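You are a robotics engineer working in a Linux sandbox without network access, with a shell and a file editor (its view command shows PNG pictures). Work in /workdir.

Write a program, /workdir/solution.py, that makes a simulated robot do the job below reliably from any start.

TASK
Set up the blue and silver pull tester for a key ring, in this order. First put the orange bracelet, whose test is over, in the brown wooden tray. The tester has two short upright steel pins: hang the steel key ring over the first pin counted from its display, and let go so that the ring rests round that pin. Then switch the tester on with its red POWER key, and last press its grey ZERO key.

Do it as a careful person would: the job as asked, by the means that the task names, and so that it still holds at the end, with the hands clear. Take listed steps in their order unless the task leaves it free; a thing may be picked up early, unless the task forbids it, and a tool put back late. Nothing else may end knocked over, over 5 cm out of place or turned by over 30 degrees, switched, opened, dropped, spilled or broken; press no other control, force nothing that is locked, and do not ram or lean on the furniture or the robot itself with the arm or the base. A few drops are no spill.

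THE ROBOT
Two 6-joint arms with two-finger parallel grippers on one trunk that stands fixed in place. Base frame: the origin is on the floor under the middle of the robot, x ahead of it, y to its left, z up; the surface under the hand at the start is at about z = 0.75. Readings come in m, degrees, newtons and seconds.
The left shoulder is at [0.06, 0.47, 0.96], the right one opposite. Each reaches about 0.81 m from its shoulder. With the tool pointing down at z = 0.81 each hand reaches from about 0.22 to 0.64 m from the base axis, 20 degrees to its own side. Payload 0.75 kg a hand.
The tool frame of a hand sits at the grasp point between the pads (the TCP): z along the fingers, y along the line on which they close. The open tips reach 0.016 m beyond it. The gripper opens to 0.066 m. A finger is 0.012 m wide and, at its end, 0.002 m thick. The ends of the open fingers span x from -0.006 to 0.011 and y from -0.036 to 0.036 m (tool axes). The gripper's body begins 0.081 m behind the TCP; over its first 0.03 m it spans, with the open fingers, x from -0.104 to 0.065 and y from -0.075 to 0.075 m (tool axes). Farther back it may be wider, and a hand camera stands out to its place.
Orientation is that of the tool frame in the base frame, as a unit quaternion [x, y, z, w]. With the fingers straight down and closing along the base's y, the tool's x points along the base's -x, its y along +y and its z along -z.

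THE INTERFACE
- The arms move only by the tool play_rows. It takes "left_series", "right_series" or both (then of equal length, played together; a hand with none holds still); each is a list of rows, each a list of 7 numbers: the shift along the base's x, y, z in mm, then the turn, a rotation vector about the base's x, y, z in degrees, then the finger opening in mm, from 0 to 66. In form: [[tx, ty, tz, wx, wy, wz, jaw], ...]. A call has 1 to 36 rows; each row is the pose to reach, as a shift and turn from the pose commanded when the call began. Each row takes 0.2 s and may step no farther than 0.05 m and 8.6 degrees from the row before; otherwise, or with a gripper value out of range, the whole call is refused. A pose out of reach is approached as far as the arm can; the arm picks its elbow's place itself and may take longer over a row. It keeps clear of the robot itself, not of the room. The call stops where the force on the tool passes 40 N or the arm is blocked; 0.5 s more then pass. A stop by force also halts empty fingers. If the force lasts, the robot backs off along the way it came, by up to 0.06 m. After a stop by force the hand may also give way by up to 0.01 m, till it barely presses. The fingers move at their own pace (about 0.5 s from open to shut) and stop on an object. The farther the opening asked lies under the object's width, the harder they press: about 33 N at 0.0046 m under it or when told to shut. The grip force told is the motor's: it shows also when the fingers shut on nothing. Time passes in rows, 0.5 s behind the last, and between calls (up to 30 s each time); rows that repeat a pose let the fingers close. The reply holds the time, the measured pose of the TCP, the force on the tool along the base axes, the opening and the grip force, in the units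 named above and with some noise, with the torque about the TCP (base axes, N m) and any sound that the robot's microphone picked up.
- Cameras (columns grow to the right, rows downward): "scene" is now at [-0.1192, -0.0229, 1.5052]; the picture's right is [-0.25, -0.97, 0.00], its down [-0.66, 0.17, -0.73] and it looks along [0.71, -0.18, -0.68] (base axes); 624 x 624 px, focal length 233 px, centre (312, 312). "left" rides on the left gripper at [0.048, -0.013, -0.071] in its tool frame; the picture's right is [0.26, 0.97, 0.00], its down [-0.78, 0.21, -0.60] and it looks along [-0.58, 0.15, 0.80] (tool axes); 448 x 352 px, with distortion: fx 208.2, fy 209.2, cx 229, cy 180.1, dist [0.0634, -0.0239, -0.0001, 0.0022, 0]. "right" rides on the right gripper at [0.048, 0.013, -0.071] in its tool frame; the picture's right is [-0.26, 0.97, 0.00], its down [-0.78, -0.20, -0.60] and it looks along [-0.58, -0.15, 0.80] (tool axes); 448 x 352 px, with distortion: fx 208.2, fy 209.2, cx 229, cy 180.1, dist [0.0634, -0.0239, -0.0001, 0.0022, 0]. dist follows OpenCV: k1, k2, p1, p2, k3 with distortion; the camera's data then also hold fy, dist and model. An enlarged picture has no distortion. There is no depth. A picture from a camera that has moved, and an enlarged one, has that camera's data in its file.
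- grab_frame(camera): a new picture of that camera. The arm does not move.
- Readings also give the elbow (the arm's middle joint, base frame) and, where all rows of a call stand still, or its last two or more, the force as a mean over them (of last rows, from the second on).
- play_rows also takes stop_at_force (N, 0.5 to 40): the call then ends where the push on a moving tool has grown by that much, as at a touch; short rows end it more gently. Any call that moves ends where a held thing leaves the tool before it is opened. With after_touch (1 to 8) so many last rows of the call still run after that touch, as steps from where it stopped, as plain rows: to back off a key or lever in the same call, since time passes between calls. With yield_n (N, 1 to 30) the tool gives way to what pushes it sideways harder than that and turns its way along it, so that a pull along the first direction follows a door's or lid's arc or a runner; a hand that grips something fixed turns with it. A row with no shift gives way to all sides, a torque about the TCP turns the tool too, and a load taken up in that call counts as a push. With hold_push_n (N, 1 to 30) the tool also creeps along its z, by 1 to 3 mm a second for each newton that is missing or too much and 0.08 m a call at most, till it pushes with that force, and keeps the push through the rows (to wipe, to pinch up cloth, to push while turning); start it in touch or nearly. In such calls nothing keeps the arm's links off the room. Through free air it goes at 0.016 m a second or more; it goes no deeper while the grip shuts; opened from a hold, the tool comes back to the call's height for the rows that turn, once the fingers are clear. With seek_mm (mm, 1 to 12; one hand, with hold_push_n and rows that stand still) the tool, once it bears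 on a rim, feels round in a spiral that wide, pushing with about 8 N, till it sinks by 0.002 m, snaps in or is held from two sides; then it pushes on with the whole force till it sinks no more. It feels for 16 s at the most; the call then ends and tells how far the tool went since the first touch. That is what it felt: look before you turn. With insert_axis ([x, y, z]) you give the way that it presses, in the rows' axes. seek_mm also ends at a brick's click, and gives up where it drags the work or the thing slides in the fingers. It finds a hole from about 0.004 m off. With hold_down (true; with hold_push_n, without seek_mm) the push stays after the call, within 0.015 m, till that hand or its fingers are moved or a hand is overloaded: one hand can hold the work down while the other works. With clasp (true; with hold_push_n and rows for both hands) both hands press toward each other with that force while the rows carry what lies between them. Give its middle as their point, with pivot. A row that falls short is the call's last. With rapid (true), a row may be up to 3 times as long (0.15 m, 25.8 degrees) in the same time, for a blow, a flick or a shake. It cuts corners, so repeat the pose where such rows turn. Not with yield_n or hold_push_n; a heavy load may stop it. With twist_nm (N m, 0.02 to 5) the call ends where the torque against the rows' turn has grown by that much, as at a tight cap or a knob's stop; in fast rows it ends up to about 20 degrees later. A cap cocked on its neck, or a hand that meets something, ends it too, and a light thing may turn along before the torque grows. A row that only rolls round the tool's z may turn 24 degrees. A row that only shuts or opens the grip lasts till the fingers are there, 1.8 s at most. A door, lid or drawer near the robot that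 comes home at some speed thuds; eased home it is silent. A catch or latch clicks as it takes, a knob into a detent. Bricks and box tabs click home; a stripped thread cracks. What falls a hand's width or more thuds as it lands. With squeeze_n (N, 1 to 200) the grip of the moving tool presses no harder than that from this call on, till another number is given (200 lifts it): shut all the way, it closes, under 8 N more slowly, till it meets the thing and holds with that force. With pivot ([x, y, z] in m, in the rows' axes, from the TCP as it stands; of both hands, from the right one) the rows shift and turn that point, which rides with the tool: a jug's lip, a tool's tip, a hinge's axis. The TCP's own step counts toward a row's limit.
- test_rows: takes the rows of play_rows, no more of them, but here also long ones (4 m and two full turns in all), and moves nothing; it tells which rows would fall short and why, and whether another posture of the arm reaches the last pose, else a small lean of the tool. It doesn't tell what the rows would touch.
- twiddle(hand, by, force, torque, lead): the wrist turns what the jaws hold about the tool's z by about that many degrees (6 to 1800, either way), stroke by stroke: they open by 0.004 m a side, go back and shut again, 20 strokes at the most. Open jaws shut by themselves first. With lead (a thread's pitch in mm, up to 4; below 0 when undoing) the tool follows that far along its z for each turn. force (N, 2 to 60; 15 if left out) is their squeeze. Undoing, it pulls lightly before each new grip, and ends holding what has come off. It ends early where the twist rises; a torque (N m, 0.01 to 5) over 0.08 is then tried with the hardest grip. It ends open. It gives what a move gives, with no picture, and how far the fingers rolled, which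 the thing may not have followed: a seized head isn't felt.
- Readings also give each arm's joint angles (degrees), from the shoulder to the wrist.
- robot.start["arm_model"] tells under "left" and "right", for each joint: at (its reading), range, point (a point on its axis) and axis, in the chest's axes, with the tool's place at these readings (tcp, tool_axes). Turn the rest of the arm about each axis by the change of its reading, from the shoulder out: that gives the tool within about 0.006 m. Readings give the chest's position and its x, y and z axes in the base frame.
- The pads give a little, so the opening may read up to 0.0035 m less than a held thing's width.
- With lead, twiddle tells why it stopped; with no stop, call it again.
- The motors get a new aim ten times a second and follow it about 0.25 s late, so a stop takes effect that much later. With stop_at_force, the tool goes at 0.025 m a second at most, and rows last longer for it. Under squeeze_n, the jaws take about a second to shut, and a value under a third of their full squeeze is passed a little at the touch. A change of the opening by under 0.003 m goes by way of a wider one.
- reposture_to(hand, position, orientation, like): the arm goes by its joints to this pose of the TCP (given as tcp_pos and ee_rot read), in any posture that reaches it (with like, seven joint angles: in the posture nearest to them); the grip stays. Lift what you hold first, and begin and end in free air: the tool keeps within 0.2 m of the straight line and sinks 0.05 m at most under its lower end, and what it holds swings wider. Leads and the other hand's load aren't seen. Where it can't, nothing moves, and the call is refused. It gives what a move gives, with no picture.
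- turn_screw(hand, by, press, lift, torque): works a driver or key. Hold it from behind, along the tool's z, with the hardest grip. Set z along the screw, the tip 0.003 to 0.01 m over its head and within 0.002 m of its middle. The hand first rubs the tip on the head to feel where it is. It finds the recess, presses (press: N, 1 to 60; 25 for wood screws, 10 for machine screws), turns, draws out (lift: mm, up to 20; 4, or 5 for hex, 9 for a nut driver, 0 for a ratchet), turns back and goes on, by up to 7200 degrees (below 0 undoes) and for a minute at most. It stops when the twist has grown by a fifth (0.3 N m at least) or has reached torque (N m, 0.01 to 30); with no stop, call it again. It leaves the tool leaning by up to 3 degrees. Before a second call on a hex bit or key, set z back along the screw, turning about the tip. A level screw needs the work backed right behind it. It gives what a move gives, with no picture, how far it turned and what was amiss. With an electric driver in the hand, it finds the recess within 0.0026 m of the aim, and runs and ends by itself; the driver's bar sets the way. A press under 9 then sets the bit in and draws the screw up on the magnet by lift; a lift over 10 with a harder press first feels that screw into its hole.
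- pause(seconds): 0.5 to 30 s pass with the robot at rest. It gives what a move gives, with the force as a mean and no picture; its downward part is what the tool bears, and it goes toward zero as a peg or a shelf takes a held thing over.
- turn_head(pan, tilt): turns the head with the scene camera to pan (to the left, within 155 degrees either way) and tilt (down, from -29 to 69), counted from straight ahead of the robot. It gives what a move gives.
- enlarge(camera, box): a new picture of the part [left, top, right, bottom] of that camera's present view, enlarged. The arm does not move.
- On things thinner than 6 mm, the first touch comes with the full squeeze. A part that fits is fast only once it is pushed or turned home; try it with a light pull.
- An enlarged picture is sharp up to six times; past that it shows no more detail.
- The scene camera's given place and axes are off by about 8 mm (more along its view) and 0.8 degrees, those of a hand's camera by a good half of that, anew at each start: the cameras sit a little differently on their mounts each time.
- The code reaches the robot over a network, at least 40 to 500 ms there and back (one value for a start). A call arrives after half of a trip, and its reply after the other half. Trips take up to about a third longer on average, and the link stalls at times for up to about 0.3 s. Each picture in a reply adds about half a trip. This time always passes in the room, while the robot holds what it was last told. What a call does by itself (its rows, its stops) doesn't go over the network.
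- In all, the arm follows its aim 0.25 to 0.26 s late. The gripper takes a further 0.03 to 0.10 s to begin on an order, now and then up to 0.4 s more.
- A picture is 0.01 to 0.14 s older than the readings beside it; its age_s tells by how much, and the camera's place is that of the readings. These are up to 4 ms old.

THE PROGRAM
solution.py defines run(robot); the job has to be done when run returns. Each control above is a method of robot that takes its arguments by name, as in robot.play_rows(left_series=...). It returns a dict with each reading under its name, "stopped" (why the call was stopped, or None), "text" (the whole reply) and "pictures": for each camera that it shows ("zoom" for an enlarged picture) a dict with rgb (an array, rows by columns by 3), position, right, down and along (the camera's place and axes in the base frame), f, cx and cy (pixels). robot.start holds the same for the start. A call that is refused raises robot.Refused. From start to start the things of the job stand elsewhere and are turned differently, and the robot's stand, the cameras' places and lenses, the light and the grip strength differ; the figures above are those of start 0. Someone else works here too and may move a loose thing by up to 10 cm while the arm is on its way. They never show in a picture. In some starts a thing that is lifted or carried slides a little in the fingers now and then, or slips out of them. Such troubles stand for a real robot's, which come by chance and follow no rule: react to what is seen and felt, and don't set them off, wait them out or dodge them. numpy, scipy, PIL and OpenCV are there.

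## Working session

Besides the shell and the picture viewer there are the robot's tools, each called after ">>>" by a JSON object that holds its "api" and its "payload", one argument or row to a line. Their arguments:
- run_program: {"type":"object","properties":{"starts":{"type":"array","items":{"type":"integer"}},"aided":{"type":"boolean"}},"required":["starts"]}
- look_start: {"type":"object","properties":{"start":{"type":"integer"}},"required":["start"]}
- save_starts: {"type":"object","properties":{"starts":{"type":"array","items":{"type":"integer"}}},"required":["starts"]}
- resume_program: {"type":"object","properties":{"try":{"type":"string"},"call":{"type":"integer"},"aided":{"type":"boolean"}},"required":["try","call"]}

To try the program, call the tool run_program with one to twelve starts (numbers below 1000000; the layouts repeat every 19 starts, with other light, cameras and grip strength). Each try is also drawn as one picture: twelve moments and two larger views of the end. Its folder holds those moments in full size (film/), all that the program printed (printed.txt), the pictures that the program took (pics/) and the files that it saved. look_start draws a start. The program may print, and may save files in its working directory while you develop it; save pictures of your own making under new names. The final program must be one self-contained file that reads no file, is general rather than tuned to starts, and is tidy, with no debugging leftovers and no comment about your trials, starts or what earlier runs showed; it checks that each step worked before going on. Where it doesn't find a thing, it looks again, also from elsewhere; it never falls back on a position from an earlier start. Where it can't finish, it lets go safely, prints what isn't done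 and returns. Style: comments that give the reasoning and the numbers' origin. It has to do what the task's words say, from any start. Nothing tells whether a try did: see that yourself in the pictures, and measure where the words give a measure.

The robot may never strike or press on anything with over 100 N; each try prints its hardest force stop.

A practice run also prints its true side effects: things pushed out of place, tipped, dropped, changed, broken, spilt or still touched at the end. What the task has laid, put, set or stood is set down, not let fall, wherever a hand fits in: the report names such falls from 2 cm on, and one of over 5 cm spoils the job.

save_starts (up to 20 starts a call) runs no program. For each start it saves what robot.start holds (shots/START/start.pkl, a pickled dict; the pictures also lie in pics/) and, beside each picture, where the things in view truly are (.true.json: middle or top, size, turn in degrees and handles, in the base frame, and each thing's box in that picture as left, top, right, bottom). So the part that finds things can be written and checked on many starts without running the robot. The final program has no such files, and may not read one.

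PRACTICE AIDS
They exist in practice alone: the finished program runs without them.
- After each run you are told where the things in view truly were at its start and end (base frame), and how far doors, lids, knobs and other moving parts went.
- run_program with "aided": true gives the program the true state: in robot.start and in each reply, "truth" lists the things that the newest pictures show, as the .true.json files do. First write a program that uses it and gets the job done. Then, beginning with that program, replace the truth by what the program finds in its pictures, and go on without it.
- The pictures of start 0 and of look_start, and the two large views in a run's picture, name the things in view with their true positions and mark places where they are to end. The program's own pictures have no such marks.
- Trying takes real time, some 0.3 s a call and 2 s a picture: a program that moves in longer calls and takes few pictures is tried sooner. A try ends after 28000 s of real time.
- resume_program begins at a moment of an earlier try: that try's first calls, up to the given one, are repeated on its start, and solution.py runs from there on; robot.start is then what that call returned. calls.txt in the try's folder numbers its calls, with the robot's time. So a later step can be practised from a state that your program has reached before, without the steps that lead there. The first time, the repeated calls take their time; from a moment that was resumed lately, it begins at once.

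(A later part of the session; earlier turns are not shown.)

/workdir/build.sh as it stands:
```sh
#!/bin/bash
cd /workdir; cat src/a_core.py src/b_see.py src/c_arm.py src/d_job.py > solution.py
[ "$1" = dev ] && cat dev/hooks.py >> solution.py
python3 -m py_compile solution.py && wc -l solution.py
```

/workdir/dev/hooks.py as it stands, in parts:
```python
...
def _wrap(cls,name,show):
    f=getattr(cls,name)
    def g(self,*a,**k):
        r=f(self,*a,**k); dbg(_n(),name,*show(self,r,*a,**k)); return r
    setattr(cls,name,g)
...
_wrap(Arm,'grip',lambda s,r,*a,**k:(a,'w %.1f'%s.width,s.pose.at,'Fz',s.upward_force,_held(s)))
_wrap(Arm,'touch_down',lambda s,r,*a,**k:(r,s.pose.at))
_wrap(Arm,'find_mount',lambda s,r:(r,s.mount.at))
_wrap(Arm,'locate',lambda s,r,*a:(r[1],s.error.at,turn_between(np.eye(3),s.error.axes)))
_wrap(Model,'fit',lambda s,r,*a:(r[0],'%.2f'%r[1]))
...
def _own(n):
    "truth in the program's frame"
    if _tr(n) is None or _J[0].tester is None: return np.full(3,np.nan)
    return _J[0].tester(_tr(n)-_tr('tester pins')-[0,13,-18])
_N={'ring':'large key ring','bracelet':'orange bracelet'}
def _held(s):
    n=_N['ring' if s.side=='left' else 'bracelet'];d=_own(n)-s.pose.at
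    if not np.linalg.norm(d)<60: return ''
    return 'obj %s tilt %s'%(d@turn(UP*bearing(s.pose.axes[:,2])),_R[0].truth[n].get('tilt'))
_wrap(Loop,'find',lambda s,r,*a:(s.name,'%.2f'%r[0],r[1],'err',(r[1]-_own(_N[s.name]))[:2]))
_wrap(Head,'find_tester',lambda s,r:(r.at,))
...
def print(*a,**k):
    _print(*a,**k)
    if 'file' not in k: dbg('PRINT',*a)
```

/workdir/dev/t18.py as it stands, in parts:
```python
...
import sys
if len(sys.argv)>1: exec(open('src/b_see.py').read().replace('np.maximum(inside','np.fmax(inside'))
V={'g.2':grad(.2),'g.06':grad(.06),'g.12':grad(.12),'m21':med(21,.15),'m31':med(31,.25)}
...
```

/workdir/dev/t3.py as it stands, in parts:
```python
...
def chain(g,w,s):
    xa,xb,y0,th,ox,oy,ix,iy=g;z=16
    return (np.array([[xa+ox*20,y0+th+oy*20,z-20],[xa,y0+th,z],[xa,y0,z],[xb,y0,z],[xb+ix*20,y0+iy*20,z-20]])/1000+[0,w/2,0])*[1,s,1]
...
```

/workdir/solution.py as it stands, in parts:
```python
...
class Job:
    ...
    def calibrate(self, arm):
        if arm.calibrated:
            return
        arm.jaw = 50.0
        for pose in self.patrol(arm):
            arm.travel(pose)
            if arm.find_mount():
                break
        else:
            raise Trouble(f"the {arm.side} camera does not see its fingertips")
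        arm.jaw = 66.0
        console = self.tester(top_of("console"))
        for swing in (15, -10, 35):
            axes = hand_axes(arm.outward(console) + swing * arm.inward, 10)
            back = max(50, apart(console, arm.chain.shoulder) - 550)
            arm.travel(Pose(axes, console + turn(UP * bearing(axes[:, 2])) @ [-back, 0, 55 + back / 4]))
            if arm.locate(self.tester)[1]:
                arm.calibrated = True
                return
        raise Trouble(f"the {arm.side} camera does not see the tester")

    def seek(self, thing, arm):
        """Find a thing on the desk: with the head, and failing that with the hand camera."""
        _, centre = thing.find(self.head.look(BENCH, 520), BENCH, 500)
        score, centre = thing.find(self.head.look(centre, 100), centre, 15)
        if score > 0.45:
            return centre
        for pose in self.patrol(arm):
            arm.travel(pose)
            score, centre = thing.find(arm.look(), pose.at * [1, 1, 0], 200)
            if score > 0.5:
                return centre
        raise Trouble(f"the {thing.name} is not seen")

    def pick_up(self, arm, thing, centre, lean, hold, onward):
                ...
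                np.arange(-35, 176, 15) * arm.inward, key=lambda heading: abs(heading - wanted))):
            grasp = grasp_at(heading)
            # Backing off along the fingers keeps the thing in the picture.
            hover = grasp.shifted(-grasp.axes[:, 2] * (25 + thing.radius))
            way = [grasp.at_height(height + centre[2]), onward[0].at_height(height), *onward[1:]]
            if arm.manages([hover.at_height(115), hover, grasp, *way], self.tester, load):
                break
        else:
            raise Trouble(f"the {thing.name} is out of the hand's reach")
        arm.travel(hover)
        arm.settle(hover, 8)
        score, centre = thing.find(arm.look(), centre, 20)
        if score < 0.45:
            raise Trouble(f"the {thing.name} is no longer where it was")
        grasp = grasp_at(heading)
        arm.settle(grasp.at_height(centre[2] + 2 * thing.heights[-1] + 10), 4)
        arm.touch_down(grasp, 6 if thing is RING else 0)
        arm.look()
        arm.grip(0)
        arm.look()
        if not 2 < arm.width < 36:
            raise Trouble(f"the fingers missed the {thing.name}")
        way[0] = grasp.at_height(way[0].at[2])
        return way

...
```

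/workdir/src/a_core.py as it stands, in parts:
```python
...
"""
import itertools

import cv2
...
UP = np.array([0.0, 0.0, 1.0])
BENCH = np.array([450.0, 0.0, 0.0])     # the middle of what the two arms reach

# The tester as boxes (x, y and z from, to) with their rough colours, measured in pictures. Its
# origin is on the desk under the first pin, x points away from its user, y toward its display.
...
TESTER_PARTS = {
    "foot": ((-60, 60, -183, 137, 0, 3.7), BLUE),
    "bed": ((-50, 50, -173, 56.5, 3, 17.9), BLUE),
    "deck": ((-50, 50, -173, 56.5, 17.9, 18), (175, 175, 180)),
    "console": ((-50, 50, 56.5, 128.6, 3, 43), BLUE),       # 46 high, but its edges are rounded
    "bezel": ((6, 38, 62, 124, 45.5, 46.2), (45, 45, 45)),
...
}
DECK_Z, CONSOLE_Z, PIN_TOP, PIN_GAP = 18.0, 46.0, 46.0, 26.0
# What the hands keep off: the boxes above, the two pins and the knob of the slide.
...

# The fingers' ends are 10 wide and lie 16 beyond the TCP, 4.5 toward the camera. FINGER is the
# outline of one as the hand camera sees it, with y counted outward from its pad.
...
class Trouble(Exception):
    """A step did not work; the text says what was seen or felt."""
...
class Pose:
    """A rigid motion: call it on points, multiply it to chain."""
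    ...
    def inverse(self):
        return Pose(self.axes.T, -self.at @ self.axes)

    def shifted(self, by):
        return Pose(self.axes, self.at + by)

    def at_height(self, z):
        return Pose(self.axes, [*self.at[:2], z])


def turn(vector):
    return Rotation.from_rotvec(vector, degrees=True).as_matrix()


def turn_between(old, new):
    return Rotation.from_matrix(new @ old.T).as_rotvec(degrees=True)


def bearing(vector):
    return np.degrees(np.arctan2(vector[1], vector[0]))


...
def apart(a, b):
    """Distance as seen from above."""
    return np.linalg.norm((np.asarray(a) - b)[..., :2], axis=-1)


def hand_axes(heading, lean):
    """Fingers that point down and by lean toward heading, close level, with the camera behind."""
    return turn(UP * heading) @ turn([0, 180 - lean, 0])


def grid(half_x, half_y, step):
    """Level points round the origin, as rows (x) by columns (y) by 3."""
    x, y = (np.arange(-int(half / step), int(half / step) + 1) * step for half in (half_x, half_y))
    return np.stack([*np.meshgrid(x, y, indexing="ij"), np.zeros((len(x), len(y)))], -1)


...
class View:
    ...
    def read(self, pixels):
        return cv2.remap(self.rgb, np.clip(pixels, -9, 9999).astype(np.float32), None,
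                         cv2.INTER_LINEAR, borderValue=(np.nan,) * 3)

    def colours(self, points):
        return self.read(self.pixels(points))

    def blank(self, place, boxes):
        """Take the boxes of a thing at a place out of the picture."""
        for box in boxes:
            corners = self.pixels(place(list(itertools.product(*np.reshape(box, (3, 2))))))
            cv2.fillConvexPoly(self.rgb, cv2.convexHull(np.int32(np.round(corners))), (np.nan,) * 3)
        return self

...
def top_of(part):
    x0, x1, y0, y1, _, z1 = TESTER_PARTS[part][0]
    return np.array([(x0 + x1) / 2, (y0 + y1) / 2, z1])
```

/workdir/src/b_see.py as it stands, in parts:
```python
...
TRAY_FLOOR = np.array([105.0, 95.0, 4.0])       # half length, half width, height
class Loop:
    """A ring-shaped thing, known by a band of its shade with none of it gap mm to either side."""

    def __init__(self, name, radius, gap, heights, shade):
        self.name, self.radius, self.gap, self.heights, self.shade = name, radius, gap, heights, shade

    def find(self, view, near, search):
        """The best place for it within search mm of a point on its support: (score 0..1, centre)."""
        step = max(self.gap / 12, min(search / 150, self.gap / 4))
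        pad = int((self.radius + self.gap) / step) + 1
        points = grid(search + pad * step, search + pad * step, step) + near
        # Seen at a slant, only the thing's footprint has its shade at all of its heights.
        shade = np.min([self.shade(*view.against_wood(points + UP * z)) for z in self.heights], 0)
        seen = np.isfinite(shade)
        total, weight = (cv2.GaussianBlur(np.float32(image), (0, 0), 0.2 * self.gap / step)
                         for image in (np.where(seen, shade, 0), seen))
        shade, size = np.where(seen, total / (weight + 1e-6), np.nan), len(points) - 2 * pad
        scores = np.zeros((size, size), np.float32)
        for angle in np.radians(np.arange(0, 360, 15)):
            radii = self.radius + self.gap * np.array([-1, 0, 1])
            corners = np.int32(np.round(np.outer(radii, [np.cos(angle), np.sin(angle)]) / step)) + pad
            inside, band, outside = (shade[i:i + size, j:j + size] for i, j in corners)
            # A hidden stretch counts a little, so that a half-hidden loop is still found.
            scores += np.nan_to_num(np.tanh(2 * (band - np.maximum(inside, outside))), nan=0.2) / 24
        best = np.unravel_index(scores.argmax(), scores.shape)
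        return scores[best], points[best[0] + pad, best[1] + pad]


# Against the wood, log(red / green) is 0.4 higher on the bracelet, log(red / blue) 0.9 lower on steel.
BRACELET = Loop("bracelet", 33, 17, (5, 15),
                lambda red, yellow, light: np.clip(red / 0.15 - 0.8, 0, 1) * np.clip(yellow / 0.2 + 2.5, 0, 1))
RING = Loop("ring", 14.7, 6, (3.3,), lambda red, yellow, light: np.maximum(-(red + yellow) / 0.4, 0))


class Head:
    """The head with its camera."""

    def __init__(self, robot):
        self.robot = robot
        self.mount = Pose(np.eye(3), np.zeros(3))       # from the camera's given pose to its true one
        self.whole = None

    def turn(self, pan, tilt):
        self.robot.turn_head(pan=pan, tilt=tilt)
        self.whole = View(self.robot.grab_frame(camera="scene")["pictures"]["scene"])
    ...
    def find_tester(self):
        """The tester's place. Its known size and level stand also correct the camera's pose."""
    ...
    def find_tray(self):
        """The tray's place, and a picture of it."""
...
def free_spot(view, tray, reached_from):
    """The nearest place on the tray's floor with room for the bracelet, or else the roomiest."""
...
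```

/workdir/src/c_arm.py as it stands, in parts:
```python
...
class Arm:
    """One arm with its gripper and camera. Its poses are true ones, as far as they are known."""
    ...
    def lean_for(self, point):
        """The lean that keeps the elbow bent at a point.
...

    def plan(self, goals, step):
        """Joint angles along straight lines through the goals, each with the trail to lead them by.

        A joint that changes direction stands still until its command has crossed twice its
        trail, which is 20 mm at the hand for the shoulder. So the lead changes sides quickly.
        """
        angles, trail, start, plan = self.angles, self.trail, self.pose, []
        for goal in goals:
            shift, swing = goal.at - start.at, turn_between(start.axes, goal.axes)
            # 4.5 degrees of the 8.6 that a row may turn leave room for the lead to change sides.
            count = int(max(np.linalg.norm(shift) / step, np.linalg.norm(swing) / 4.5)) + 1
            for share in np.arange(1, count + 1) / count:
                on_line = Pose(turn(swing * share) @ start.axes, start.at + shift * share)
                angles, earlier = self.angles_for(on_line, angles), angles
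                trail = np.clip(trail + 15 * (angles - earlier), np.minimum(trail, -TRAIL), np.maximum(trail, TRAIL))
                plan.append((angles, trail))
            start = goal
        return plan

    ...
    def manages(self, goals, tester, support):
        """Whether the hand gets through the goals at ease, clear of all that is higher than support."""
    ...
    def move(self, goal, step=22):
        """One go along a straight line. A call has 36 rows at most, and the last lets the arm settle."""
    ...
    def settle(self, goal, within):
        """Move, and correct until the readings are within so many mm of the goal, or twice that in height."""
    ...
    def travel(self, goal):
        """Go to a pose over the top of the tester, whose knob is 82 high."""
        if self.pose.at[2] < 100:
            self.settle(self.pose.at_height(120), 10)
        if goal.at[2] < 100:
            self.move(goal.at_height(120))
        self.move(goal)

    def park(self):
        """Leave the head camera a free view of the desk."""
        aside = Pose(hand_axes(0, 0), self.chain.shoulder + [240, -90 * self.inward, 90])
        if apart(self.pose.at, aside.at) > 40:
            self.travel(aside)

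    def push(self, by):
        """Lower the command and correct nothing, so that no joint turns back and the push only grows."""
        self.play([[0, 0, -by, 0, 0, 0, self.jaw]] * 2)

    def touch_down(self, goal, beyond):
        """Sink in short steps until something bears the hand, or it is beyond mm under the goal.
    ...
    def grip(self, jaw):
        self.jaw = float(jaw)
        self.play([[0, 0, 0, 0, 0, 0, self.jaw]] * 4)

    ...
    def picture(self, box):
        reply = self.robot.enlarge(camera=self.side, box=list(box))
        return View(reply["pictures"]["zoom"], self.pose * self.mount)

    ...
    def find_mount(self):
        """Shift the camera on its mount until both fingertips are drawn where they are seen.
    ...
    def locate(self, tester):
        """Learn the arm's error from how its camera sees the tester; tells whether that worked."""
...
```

```bash
cd /workdir && python3 - <<'E'
s=open('src/a_core.py').read()
a=s.index('DECK_Z, CONSOLE_Z');b=s.index("# The fingers' ends are")
s=s[:a]+'''DECK_Z, PIN_TOP = 18.0, 46.0
# What the hands keep off: the boxes above, the two pins (12 thick, 26 apart) and the slide's knob.
OBSTACLES = np.array([box for box, _ in TESTER_PARTS.values()] + [
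    (-6, 6, -7, 7, DECK_Z, PIN_TOP), (-6, 6, -33, -19, DECK_Z, PIN_TOP), (-12, 12, -130, -106, DECK_Z, 82)])
ABOVE_DECK = OBSTACLES[OBSTACLES[:, 5] > DECK_Z]

'''+s[b:]
open('src/a_core.py','w').write(s)
s=open('src/b_see.py').read()
s=s.replace('np.maximum(inside','np.fmax(inside')
s=s.replace('''/ 0.4, 0))

''','''/ 0.4, 0))
# On the steel deck the ring has no colour of its own, but its glints and dark rims make steep slopes.
RING_ON_DECK = Loop("ring", 14.7, 6, (2,), lambda red, yellow, light: np.minimum(np.hypot(*np.gradient(light)) / 0.1, 1))

''')
open('src/b_see.py','w').write(s)
E
cat > src/d_job.py <<'E'


# ----------------------------------------------------------------------------------- the job

class Job:
    """The four steps, each with a check by sight. The right hand is on the tray's side."""

    def __init__(self, robot):
        self.head, self.left, self.right = Head(robot), Arm(robot, "left"), Arm(robot, "right")
        self.troubles = (Trouble, robot.Refused)
        self.tester = None
        self.last_key = None        # the key that clicked last
        self.way_back = []          # the poses that a held thing has come through

    def accomplish(self, is_done, act):
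        """Act until the step is seen to be done; tells whether it is."""
        for attempt in range(ATTEMPTS + 1):
            try:
                self.survey(attempt)
                if is_done():
                    return True
                if attempt < ATTEMPTS:
                    act()
            except self.troubles as trouble:
                print("Trouble:", trouble)
                self.let_go()
        return False

    def survey(self, attempt):
        """Clear the view and aim the head; after a failure, from another side."""
        self.left.park()
        self.right.park()
        self.head.turn(*((0, 52), (0, 52), (-15, 48), (15, 48))[attempt % 4])
        self.tester = self.tester or self.head.find_tester()

    def let_go(self):
        """Set a held thing down where it was taken up, and bring the hands clear."""
        way, self.way_back = self.way_back, []
        for arm in (self.left, self.right):
            if way and arm.jaw == 0 and arm.width > 2:
                with contextlib.suppress(*self.troubles):
                    for pose in way[:0:-1]:
                        arm.settle(pose, 8)
                with contextlib.suppress(*self.troubles):
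                    arm.touch_down(arm.pose.at_height(way[0].at[2]), 6)
                with contextlib.suppress(*self.troubles):
                    arm.grip(arm.width + 16)
            with contextlib.suppress(*self.troubles):
                arm.park()

    def calibrate(self, arm):
        """Once for each arm: find its camera's mount, and then its error at the tester's console."""
        if arm.sightings:
            return
        arm.jaw = 50.0
        for pose in arm.lookouts():
            arm.travel(pose)
            if arm.find_mount():
                break
        else:
            raise Trouble(f"the {arm.side} camera does not see its fingertips")
        arm.jaw = 66.0
        console = self.tester(top_of("console"))
        back = max(50, apart(console, arm.chain.shoulder) - 550)
        for swing in (15, -10, 35):
            heading = arm.outward(console) + swing * arm.inward
            arm.travel(Pose(hand_axes(heading, 10), console + turn(UP * heading) @ [-back, 0, 55 + back / 4]))
            if arm.locate(self.tester):
                return
        raise Trouble(f"the {arm.side} camera does not see the tester")

    def on_desk(self, thing):
        """Where the head sees a thing on the desk, or None."""
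        _, centre = thing.find(self.head.look(BENCH, 520), BENCH, 500)
        score, centre = thing.find(self.head.look(centre, 100), centre, 15)
        return centre if score > SEEN else None

    def on_deck(self):
        """Where the head sees the ring on the tester's deck, or None."""
        middle = self.tester(top_of("deck"))
        view = self.head.look(self.tester.at, 115).blank(self.tester, ABOVE_DECK)
        score, centre = RING_ON_DECK.find(view, middle, 105)
        return centre if score > 0.4 and abs(self.tester.inverse()(centre)[0]) < 50 else None

    def seek_by_hand(self, thing, arm):
        """Search the desk with a hand's camera."""
        for pose in arm.lookouts():
            arm.travel(pose)
            score, centre = thing.find(arm.look(), pose.at * [1, 1, 0], 200)
            if score > SEEN + 0.1:
                return centre
        raise Trouble(f"the {thing.name} is not seen")

    def clear_height(self, start, end, radius):
        """How high a thing of this radius must go to pass the tester between two points."""
        points = self.tester.inverse()(np.linspace(start, end, 40))[:, None, :2]
        gaps = np.maximum(OBSTACLES[:, 0:4:2] - points, points - OBSTACLES[:, 1:4:2]).max(-1)
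        return OBSTACLES[(gaps < radius).any(0), 5].max(initial=0) + 15

    def pick_up(self, arm, thing, centre, lean, hold, gate):
        """Grip a thing so that its centre lies at hold, in level axes of the hand, and carry it to gate."""
        def grasp_at(point):
            return Pose(hand_axes(heading, lean), point - turn(UP * heading) @ hold)

        def look(near, search):
            score, found = thing.find(arm.look().blank(self.tester, ABOVE_DECK if near[2] > 12 else []), near, search)
            if score < SEEN:
                raise Trouble(f"the {thing.name} is no longer where it was")
            return found

        arm.jaw = 48.0
        low = max(gate.at[2], self.clear_height(centre, gate.at, 1.5 * thing.radius) - hold[2])
        headings = sorted(np.arange(-35, 176, 15) * arm.inward, key=lambda one: abs(one - bearing(gate.axes[:, 2])))
        for height, heading in itertools.product((low, 110), headings):
            grasp = grasp_at(centre)
            # Backing off along the fingers keeps the thing in the picture.
            hover = grasp.shifted(-grasp.axes[:, 2] * (25 + thing.radius))
            if arm.manages([hover.at_height(120), hover, grasp, grasp.at_height(height), gate.at_height(height)],
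                           self.tester, centre[2]):
                break
        else:
            raise Trouble(f"the {thing.name} is out of the hand's reach")
        arm.travel(hover)
        arm.settle(hover, 8)
        centre = look(centre, 22)
        for _ in range(3):
            grasp = grasp_at(centre)
            arm.settle(grasp.at_height(centre[2] + thing.heights[-1] * 1.4 + 12), 4)
            if arm.touch_down(grasp, 8) > 10:
                raise Trouble(f"the fingers do not get down beside the {thing.name}")
            if thing is BRACELET:
                break
            # Seen at a slant, an error in height looks like one in place. Now the height is known.
            meant = arm.pose.at + turn(UP * heading) @ hold
            centre = look(meant, 12)
            if (np.abs((centre - meant) @ turn(UP * heading))[:2] < [2.2, 5]).all():
                break
            arm.settle(arm.pose.shifted(UP * 15), 4)
        arm.grip(0)
        if not thing.widths[0] < arm.width < thing.widths[1]:
            arm.grip(48)
            raise Trouble(f"the fingers missed the {thing.name}")
        self.way_back = [grasp]
        self.carry(arm, grasp.at_height(height), gate.at_height(height), gate)

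    def carry(self, arm, *poses, within=6):
        for pose in poses:
            self.way_back.append(pose)
            arm.settle(pose, within)
            if arm.width < 2:
                raise Trouble(f"the {arm.side} hand has lost its load")

    def release(self, arm, jaw):
        self.way_back = []
        arm.grip(jaw)
        arm.settle(arm.pose.at_height(70), 10)

    def bracelet_in_tray(self):
        tray, view = self.head.find_tray()
        # Its height is not seen. So it has to be within the rim whether it lies on the floor or on something.
        for height in (TRAY_FLOOR[2], 18):
            score, centre = BRACELET.find(view, tray(UP * height), 130)
            if score < SEEN or (np.abs(tray.inverse()(centre)[:2]) > TRAY_FLOOR[:2] - BRACELET.radius).any():
                return False
        return True

    def stow_bracelet(self):
        arm = self.right
        tray, view = self.head.find_tray()
        spot = free_spot(view, tray, arm.chain.shoulder)
        centre = self.on_desk(BRACELET)
        self.calibrate(arm)
        if centre is None:
            centre = self.seek_by_hand(BRACELET, arm)
        lean, outward = arm.lean_for(spot), arm.outward(spot)
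        hold = np.array([-lean / 6, -BRACELET.radius, -sole(lean)])

        def holding(point, heading):
            return Pose(hand_axes(heading, lean), point - turn(UP * heading) @ hold)

        seat = holding(spot, outward + 15)
        gate = holding((arm.chain.shoulder + turn(UP * outward) @ [330, 0, 0]) * [1, 1, 0] + UP * 42, outward + 70)
        porch = holding(spot - turn(UP * outward) @ [190, 0, -44], outward + 40)
        self.pick_up(arm, BRACELET, centre, lean, hold, gate)
        self.carry(arm, porch, within=4)
        if apart(self.head.find_tray()[0].at, tray.at) > 12:
            raise Trouble("the tray is no longer where it was")
        self.carry(arm, seat.at_height(porch.at[2] + 4))
        if arm.touch_down(seat, 3) > 16:
            raise Trouble("the bracelet does not get down into the tray")
        self.release(arm, 28)

    def ring_round_pin(self):
        centre = self.on_deck()
        return centre is not None and apart(centre, self.tester.at) < 9

    def hang_ring(self):
        arm, tester = self.left, self.tester
        thing, centre = RING_ON_DECK, self.on_deck()
        if centre is None:
            thing, centre = RING, self.on_desk(RING)
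        self.calibrate(arm)
        if centre is None:
            centre = self.seek_by_hand(RING, arm)
        lean, heading = arm.lean_for(tester.at), bearing(tester.axes[:, 0]) - 70
        hold = np.array([-lean / 10, 0, -sole(lean)])
        axes = hand_axes(heading, lean)
        self.pick_up(arm, thing, centre, lean, hold, Pose(axes, tester([-105, 5, 40])))
        score, centre = RING.find(arm.look((140, 70, 320, 211)), arm.pose.at + UP * hold[2], 12)
        if score < 0.3:
            raise Trouble("the ring is not seen level between the fingers")
        held = arm.pose.inverse()(centre)
        self.carry(arm, Pose(axes, tester([-38, 15, 64])))
        arm.locate(tester)
        seat = Pose(axes, tester([0, 1.5, DECK_Z]) - axes @ held)
        self.carry(arm, seat.at_height(PIN_TOP + 15), within=3)
        RING_ON_DECK.find(arm.look((140, 70, 320, 211)).blank(tester, ABOVE_DECK), arm.pose.at + UP * hold[2], 12)
        if arm.touch_down(seat, 3) > 10:
            raise Trouble("the ring does not go down over the pin")
        self.release(arm, 41)

    def display_lit(self):
        """The display is blank when off; when on, its dark figures cover about a quarter of it."""
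        middle = top_of("display")
        seen = self.head.look(self.tester(middle), 100).colours(self.tester(grid(10, 24, 0.5) + middle))[..., 1]
        return np.mean(seen < 0.65 * np.percentile(seen, 85)) > 0.08

    def press(self, key):
        arm, top = self.left, self.tester(top_of(key))
        lean = arm.lean_for(top)
        on_key = Pose(hand_axes(arm.outward(top), lean), top + UP * sole(lean))
        self.calibrate(arm)
        arm.jaw = 66.0
        arm.travel(on_key.shifted(-60 * on_key.axes[:, 2]))
        if not arm.locate(self.tester):
            raise Trouble(f"the left camera does not see the {key} key")
        arm.grip(0)
        arm.settle(on_key.shifted(UP * 14), 2.5)
        self.last_key = None
        arm.move(on_key.shifted(UP * -4), step=6)
        for _ in range(3):
            if "click" not in arm.heard:
                arm.push(5)
        if "click" in arm.heard:
            self.last_key = key
        arm.move(on_key.shifted(UP * 45), step=12)

    def switch_on(self):
        self.press("POWER")

    def zeroed(self):
        return self.last_key == "ZERO" and self.display_lit()

    def zero(self):
        self.press("ZERO" if self.display_lit() else "POWER")


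def run(robot):
    job = Job(robot)
    steps = [("put the bracelet in the tray", job.bracelet_in_tray, job.stow_bracelet),
             ("hang the ring over the first pin", job.ring_round_pin, job.hang_ring),
             ("switch the tester on", job.display_lit, job.switch_on),
             ("press ZERO", job.zeroed, job.zero)]
    # The order is part of the job, so it ends at the first step that cannot be done.
    while steps and job.accomplish(*steps[0][1:]):
        steps.pop(0)
    print("Not done: " + "; ".join(name for name, _, _ in steps) if steps else "All four steps are done.")
E
python3 - <<'E'
s=open('/workdir/src/a_core.py').read()
s=s.replace("import itertools\n","import contextlib\nimport itertools\n")
s=s.replace("# the middle of what the two arms reach\n","# the middle of what the two arms reach\nATTEMPTS = 6                            # at one step; a slip or a moved thing costs one\n")
s=s.replace('''def grid(''','''def sole(lean):
    """How far the lower corner of a leaning finger's end lies under its middle."""
    return 5 * np.sin(np.radians(lean))


def grid(''')
open('/workdir/src/a_core.py','w').write(s)
s=open('/workdir/src/b_see.py').read()
s=s.replace('''heights, shade):
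        self.name, self.radius, self.gap, self.heights, self.shade = name, radius, gap, heights, shade
''','''heights, widths, shade):
        self.name, self.radius, self.gap, self.heights, self.shade = name, radius, gap, heights, shade
        self.widths = widths        # the least and most that the fingers read when they hold it
''')
s=s.replace("(5, 15),","(5, 15), (3, 20),").replace("(3.3,),","(3.3,), (25, 34),").replace("(2,), lambda","(2,), (25, 34),\n                    lambda")
s=s.replace("\n\nclass Head","SEEN = 0.45     # a loop in plain view scores over 0.6, anything else under 0.4\n\n\nclass Head")
open('/workdir/src/b_see.py','w').write(s)
s=open('/workdir/src/c_arm.py').read()
s=s.replace('''    def plan(self''','''    def lookouts(self):
        """Poses from which the camera looks down on the desk between the robot and the tester."""
        return [Pose(hand_axes(60 * self.inward, -12), [290, y * self.inward, 130]) for y in (-200, -60, 60, -340, -480)]

    def plan(self''')
open('/workdir/src/c_arm.py','w').write(s)
s=open('/workdir/dev/hooks.py').read()
s=s.replace("(r[1],s.error.at,turn_between(np.eye(3),s.error.axes))","(r,s.offsets,s.rest.at,turn_between(np.eye(3),s.rest.axes))")
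s=s.replace("_wrap(Arm,'touch_down'","_wrap(Arm,'push',lambda s,r,by:('%.1f'%by,s.pose.at,'Fz',s.upward_force,_held(s)))\n_wrap(Arm,'touch_down'")
s=s.replace("lambda s,r,*a,**k:(r,s.pose.at))","lambda s,r,*a,**k:('%.1f'%r,s.pose.at))")
s+='''for _k in('bracelet_in_tray','ring_round_pin','display_lit','zeroed'): _wrap(Job,_k,lambda s,r:(r,))
'''
s=s.replace("(r[1]-_own(_N[s.name]))[:2]))","(r[1]-_own(_N[s.name]))[:2],'rel',(r[1]-a[1])[:2]))")
open('/workdir/dev/hooks.py','w').write(s)
E
./build.sh dev
```

```text
1016 solution.py
```

>>> {"api": "run_program", "payload": {
  "starts": [17,3,5,7],
  "aided": true
}}

```text
start 17: the program ran to its end; ended at 279 s after 171 calls; force stops 1, the hardest at 40 N; side effects: band orange is still touched; band orange does not stay where it was left; picture: runs/011_start17/film.png
truly, at the start (base frame, m): orange bracelet middle [0.352, -0.083, 0.759], turned -144.0 degrees; wooden tray top [0.715, -0.28, 0.754], turned -90.0 degrees; large key ring middle [0.222, 0.029, 0.752], turned -35.0 degrees; tester pins top [0.525, 0.08, 0.768], turned -90.0 degrees; tester power key middle [0.501, 0.202, 0.798], slid to -0.0 (shut 0.0, open 0.002); tester zero key middle [0.501, 0.17, 0.798], slid to -0.0 (shut 0.0, open 0.002); tester slide middle [0.525, -0.003, 0.789], slid to -0.0 (shut 0.0, open 0.045); counter clear key middle [0.506, -0.164, 0.787], slid to -0.0 (shut 0.0, open 0.002); counter add key middle [0.506, -0.196, 0.787], slid to -0.0 (shut 0.0, open 0.002); fuser plunger middle [0.6, 0.33, 0.886], slid to -0.0 (shut 0.0, open 0.022); tally counter middle [0.52, -0.18, 0.767], turned -90.0 degrees; blue zip pull middle [0.485, 0.388, 0.754], turned -85.0 degrees
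truly, at the end (base frame, m): orange bracelet middle [0.304, 0.024, 0.89], turned -137.0 degrees; wooden tray top [0.715, -0.28, 0.754], turned -90.0 degrees; large key ring middle [0.222, 0.029, 0.752], turned -35.0 degrees; tester power key middle [0.501, 0.202, 0.798], slid to -0.0 (shut 0.0, open 0.002); tester zero key middle [0.501, 0.17, 0.798], slid to -0.0 (shut 0.0, open 0.002); tester slide middle [0.525, -0.003, 0.789], slid to -0.0 (shut 0.0, open 0.045); counter clear key middle [0.506, -0.164, 0.787], slid to -0.0 (shut 0.0, open 0.002); order card middle [0.31, 0.7, 0.75], turned -86.0 degrees; tally counter middle [0.52, -0.18, 0.767], turned -90.0 degrees; rubber stamp middle [0.5, 0.64, 0.789], turned -80.0 degrees; fuser power key middle [0.57, 0.475, 0.792], slid to -0.0 (shut 0.0, open 0.002); ink pad middle [0.43, 0.78, 0.757], turned -90.0 degrees; blue zip pull middle [0.485, 0.388, 0.754], turned -85.0 degrees; fuser plunger middle [0.6, 0.33, 0.886], slid to -0.0 (shut 0.0, open 0.022); jig slider middle [0.685, 0.0, 0.783], slid to 0.0 (shut 0.0, open 0.08); bracelet jig middle [0.685, 0.02, 0.784], turned -90.0 degrees
truly, parts that move: tester power key slides from 0 (shut) to 2 (open) mm: -0 at the start, -0 to -0 on the way, -0 at the end; tester zero key slides from 0 (shut) to 2 (open) mm: -0 at the start, -0 to -0 on the way, -0 at the end; tester slide slides from 0 (shut) to 45 (open) mm: -0 at the start, -0 to -0 on the way, -0 at the end; counter clear key slides from 0 (shut) to 2 (open) mm: -0 at the start, -0 to -0 on the way, -0 at the end; counter add key slides from 0 (shut) to 2 (open) mm: -0 at the start, -0 to -0 on the way, -0 at the end; fuser plunger slides from 0 (shut) to 22 (open) mm: -0 at the start, -0 to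 -0 on the way, -0 at the end; fuser power key slides from 0 (shut) to 2 (open) mm: -0 at the start, -0 to -0 on the way, -0 at the end; jig slider slides from 0 (shut) to 80 (open) mm: 0 at the start, 0 to 0 on the way, 0 at the end
Trouble: the tray is not seen
Trouble: the tray is not seen
Trouble: stopped in row 1 (right hand): the force on the tool passed its limit at 40 N (the readings are from after the stop); the commanded pose is now the measured one
Trouble: the bracelet is not seen
Trouble: row 1 steps farther than a row can; nothing moved
Trouble: row 1 steps farther than a row can; nothing moved
Trouble: row 1 steps farther than a row can; nothing moved
Not done: put the bracelet in the tray; hang the ring over the first pin; switch the tester on; press ZERO

start 3: the program ran to its end; ended at 154 s after 130 calls; force stops 1, the hardest at 40 N; side effects: band orange is still touched; picture: runs/011_start3/film.png
truly, at the start (base frame, m): orange bracelet middle [0.32, -0.182, 0.759], turned -26.0 degrees; wooden tray top [0.715, -0.28, 0.754], turned -90.0 degrees; large key ring middle [0.234, 0.084, 0.752], turned -8.0 degrees; tester pins top [0.525, 0.08, 0.768], turned -90.0 degrees; tester power key middle [0.501, 0.202, 0.798], slid to -0.0 (shut 0.0, open 0.002); tester zero key middle [0.501, 0.17, 0.798], slid to -0.0 (shut 0.0, open 0.002); counter clear key middle [0.506, -0.164, 0.787], slid to -0.0 (shut 0.0, open 0.002); counter add key middle [0.506, -0.196, 0.787], slid to -0.0 (shut 0.0, open 0.002); tester slide middle [0.525, -0.003, 0.789], slid to -0.0 (shut 0.0, open 0.045); tally counter middle [0.52, -0.18, 0.767], turned -90.0 degrees; black buckle middle [0.528, -0.316, 0.754], turned -20.0 degrees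; fuser plunger middle [0.6, 0.33, 0.886], slid to -0.0 (shut 0.0, open 0.022); jig slider middle [0.685, 0.0, 0.783], slid to 0.0 (shut 0.0, open 0.08); blue zip pull middle [0.485, 0.388, 0.754], turned -85.0 degrees; tan zip pull middle [0.64, -0.287, 0.759], turned -96.0 degrees
truly, at the end (base frame, m): orange bracelet middle [0.306, -0.593, 1.046], turned -85.0 degrees; wooden tray top [0.715, -0.28, 0.754], turned -90.0 degrees; large key ring middle [0.234, 0.084, 0.752], turned -8.0 degrees; tester pins top [0.525, 0.08, 0.768], turned -90.0 degrees; tester power key middle [0.501, 0.202, 0.798], slid to -0.0 (shut 0.0, open 0.002); tester zero key middle [0.501, 0.17, 0.798], slid to -0.0 (shut 0.0, open 0.002); order card middle [0.31, 0.7, 0.75], turned -86.0 degrees; rubber stamp middle [0.5, 0.64, 0.789], turned -80.0 degrees; length of olive paracord middle [0.466, -0.663, 0.752]; length of olive paracord middle [0.529, -0.605, 0.752]; lighter button middle [0.348, -0.786, 0.755], slid to -0.0 (shut 0.0, open 0.004); yellow lighter middle [0.313, -0.795, 0.756], turned -177.0 degrees; fuser power key middle [0.57, 0.475, 0.792], slid to -0.0 (shut 0.0, open 0.002); blue zip pull middle [0.485, 0.388, 0.754], turned -85.0 degrees; ink pad middle [0.43, 0.78, 0.757], turned -90.0 degrees; fuser plunger middle [0.6, 0.33, 0.886], slid to -0.0 (shut 0.0, open 0.022)
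truly, parts that move: tester power key slides from 0 (shut) to 2 (open) mm: -0 at the start, -0 to -0 on the way, -0 at the end; tester zero key slides from 0 (shut) to 2 (open) mm: -0 at the start, -0 to -0 on the way, -0 at the end; counter clear key slides from 0 (shut) to 2 (open) mm: -0 at the start, -0 to -0 on the way, -0 at the end; counter add key slides from 0 (shut) to 2 (open) mm: -0 at the start, -0 to -0 on the way, -0 at the end; tester slide slides from 0 (shut) to 45 (open) mm: -0 at the start, -0 to -0 on the way, -0 at the end; fuser plunger slides from 0 (shut) to 22 (open) mm: -0 at the start, -0 to -0 on the way, -0 at the end; jig slider slides from 0 (shut) to 80 (open) mm: 0 at the start, 0 to 0 on the way, 0 at the end; fuser power key slides from 0 (shut) to 2 (open) mm: -0 at the start, -0 to -0 on the way, -0 at the end
Trouble: stopped in row 1 (right hand): the force on the tool passed its limit at 40 N (the readings are from after the stop); the commanded pose is now the measured one
Trouble: the bracelet is not seen
Trouble: the bracelet is not seen
Trouble: the bracelet is not seen
Trouble: the bracelet is not seen
Trouble: the bracelet is not seen
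Not done: put the bracelet in the tray; hang the ring over the first pin; switch the tester on; press ZERO

start 5: the program ran to its end; ended at 396 s after 284 calls; force stops 7, the hardest at 43 N; side effects: band orange is still touched; picture: runs/011_start5/film.png
truly, at the start (base frame, m): orange bracelet middle [0.253, -0.06, 0.759], turned 58.0 degrees; wooden tray top [0.715, -0.28, 0.754], turned -90.0 degrees; large key ring middle [0.359, 0.139, 0.752], turned 175.0 degrees; tester pins top [0.525, 0.08, 0.768], turned -90.0 degrees; tester power key middle [0.501, 0.202, 0.798], slid to -0.0 (shut 0.0, open 0.002); tester zero key middle [0.501, 0.17, 0.798], slid to -0.0 (shut 0.0, open 0.002); fuser plunger middle [0.6, 0.33, 0.886], slid to -0.0 (shut 0.0, open 0.022); counter clear key middle [0.506, -0.164, 0.787], slid to -0.0 (shut 0.0, open 0.002); counter add key middle [0.506, -0.196, 0.787], slid to -0.0 (shut 0.0, open 0.002); blue zip pull middle [0.485, 0.388, 0.754], turned -85.0 degrees; tester slide middle [0.525, -0.003, 0.789], slid to -0.0 (shut 0.0, open 0.045); tally counter middle [0.52, -0.18, 0.767], turned -90.0 degrees; cord end fuser middle [0.6, 0.4, 0.813], turned -90.0 degrees; fuser power key middle [0.57, 0.475, 0.792], slid to -0.0 (shut 0.0, open 0.002); black buckle middle [0.528, -0.316, 0.754], turned -20.0 degrees; bracelet jig middle [0.685, 0.02, 0.784], turned -90.0 degrees
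truly, at the end (base frame, m): orange bracelet middle [0.203, -0.067, 0.767], turned 133.0 degrees; wooden tray top [0.715, -0.28, 0.754], turned -90.0 degrees; large key ring middle [0.359, 0.139, 0.752], turned 175.0 degrees; tester pins top [0.525, 0.08, 0.768], turned -90.0 degrees; tester power key middle [0.501, 0.202, 0.798], slid to -0.0 (shut 0.0, open 0.002); tester zero key middle [0.501, 0.17, 0.798], slid to -0.0 (shut 0.0, open 0.002); tally counter middle [0.52, -0.18, 0.767], turned -90.0 degrees; tester slide middle [0.525, -0.003, 0.789], slid to -0.0 (shut 0.0, open 0.045); order card middle [0.31, 0.7, 0.75], turned -86.0 degrees; rubber stamp middle [0.5, 0.64, 0.789], turned -80.0 degrees; fuser power key middle [0.57, 0.475, 0.792], slid to -0.0 (shut 0.0, open 0.002); blue zip pull middle [0.485, 0.388, 0.754], turned -85.0 degrees; ink pad middle [0.43, 0.78, 0.757], turned -90.0 degrees; fuser plunger middle [0.6, 0.33, 0.886], slid to -0.0 (shut 0.0, open 0.022); red bead middle [0.685, 0.697, 0.897], turned -90.0 degrees; red bead middle [0.681, 0.719, 0.897], turned -90.0 degrees
truly, parts that move: tester power key slides from 0 (shut) to 2 (open) mm: -0 at the start, -0 to -0 on the way, -0 at the end; tester zero key slides from 0 (shut) to 2 (open) mm: -0 at the start, -0 to -0 on the way, -0 at the end; fuser plunger slides from 0 (shut) to 22 (open) mm: -0 at the start, -0 to -0 on the way, -0 at the end; counter clear key slides from 0 (shut) to 2 (open) mm: -0 at the start, -0 to -0 on the way, -0 at the end; counter add key slides from 0 (shut) to 2 (open) mm: -0 at the start, -0 to -0 on the way, -0 at the end; tester slide slides from 0 (shut) to 45 (open) mm: -0 at the start, -0 to -0 on the way, -0 at the end; fuser power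 key slides from 0 (shut) to 2 (open) mm: -0 at the start, -0 to -0 on the way, -0 at the end; jig slider slides from 0 (shut) to 80 (open) mm: 0 at the start, 0 to 0 on the way, 0 at the end
Trouble: the tray is not seen
Trouble: the tray is not seen
Trouble: the tray is not seen
Trouble: the tray is not seen
Trouble: stopped in row 4 (right hand): the force on the tool passed its limit at 40 N (the readings are from after the stop); the commanded pose is now the measured one
Trouble: stopped in row 1 (right hand): the force on the tool passed its limit at 40 N (the readings are from after the stop); the commanded pose is now the measured one
Trouble: stopped in row 4 (right hand): the force on the tool passed its limit at 40 N (the readings are from after the stop); the commanded pose is now the measured one
Not done: put the bracelet in the tray; hang the ring over the first pin; switch the tester on; press ZERO

start 7: the program ran to its end; ended at 350 s after 241 calls; force stops 1, the hardest at 40 N; side effects: band orange is still touched; picture: runs/011_start7/film.png
truly, at the start (base frame, m): orange bracelet middle [0.339, -0.03, 0.759], turned -120.0 degrees; wooden tray top [0.665, -0.28, 0.754], turned -90.0 degrees; large key ring middle [0.277, 0.223, 0.752], turned -4.0 degrees; tester pins top [0.475, 0.08, 0.768], turned -90.0 degrees; tester power key middle [0.451, 0.202, 0.798], slid to -0.0 (shut 0.0, open 0.002); tester zero key middle [0.451, 0.17, 0.798], slid to -0.0 (shut 0.0, open 0.002); counter clear key middle [0.456, -0.164, 0.787], slid to -0.0 (shut 0.0, open 0.002); fuser plunger middle [0.55, 0.33, 0.886], slid to -0.0 (shut 0.0, open 0.022); tester slide middle [0.475, -0.003, 0.789], slid to -0.0 (shut 0.0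, open 0.045); counter add key middle [0.456, -0.196, 0.787], slid to -0.0 (shut 0.0, open 0.002); tally counter middle [0.47, -0.18, 0.767], turned -90.0 degrees; blue zip pull middle [0.435, 0.388, 0.754], turned -85.0 degrees; cord end fuser middle [0.55, 0.4, 0.813], turned -90.0 degrees; fuser power key middle [0.52, 0.475, 0.792], slid to -0.0 (shut 0.0, open 0.002); black buckle middle [0.478, -0.316, 0.754], turned -20.0 degrees; black buckle tongue middle [0.472, -0.332, 0.754], turned -20.0 degrees
truly, at the end (base frame, m): orange bracelet middle [0.303, -0.583, 1.056], turned -171.0 degrees; wooden tray top [0.665, -0.28, 0.754], turned -90.0 degrees; large key ring middle [0.277, 0.223, 0.752], turned -4.0 degrees; tester pins top [0.475, 0.08, 0.768], turned -90.0 degrees; tester power key middle [0.451, 0.202, 0.798], slid to -0.0 (shut 0.0, open 0.002); tester zero key middle [0.451, 0.17, 0.798], slid to -0.0 (shut 0.0, open 0.002); rubber stamp middle [0.45, 0.64, 0.789], turned -80.0 degrees; length of olive paracord middle [0.428, -0.643, 0.752]; order card middle [0.26, 0.7, 0.75], turned -86.0 degrees; length of olive paracord middle [0.416, -0.663, 0.752]; fuser power key middle [0.52, 0.475, 0.792], slid to -0.0 (shut 0.0, open 0.002); length of olive paracord middle [0.479, -0.605, 0.752]; blue zip pull middle [0.435, 0.388, 0.754], turned -85.0 degrees; fuser plunger middle [0.55, 0.33, 0.886], slid to -0.0 (shut 0.0, open 0.022); ink pad middle [0.38, 0.78, 0.757], turned -90.0 degrees; length of olive paracord middle [0.537, -0.557, 0.752]
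truly, parts that move: tester power key slides from 0 (shut) to 2 (open) mm: -0 at the start, -0 to -0 on the way, -0 at the end; tester zero key slides from 0 (shut) to 2 (open) mm: -0 at the start, -0 to -0 on the way, -0 at the end; counter clear key slides from 0 (shut) to 2 (open) mm: -0 at the start, -0 to -0 on the way, -0 at the end; fuser plunger slides from 0 (shut) to 22 (open) mm: -0 at the start, -0 to -0 on the way, -0 at the end; tester slide slides from 0 (shut) to 45 (open) mm: -0 at the start, -0 to -0 on the way, -0 at the end; counter add key slides from 0 (shut) to 2 (open) mm: -0 at the start, -0 to -0 on the way, -0 at the end; fuser power key slides from 0 (shut) to 2 (open) mm: -0 at the start, -0 to -0 on the way, -0 at the end; jig slider slides from 0 (shut) to 80 (open) mm: 0 at the start, 0 to 0 on the way, 0 at the end
Trouble: the tray is not seen
Trouble: the tray is not seen
Trouble: the tray is not seen
Trouble: the tray is not seen
Trouble: stopped in row 1 (right hand): the force on the tool passed its limit at 40 N (the readings are from after the stop); the commanded pose is now the measured one
Trouble: the bracelet is not seen
Not done: put the bracelet in the tray; hang the ring over the first pin; switch the tester on; press ZERO
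```

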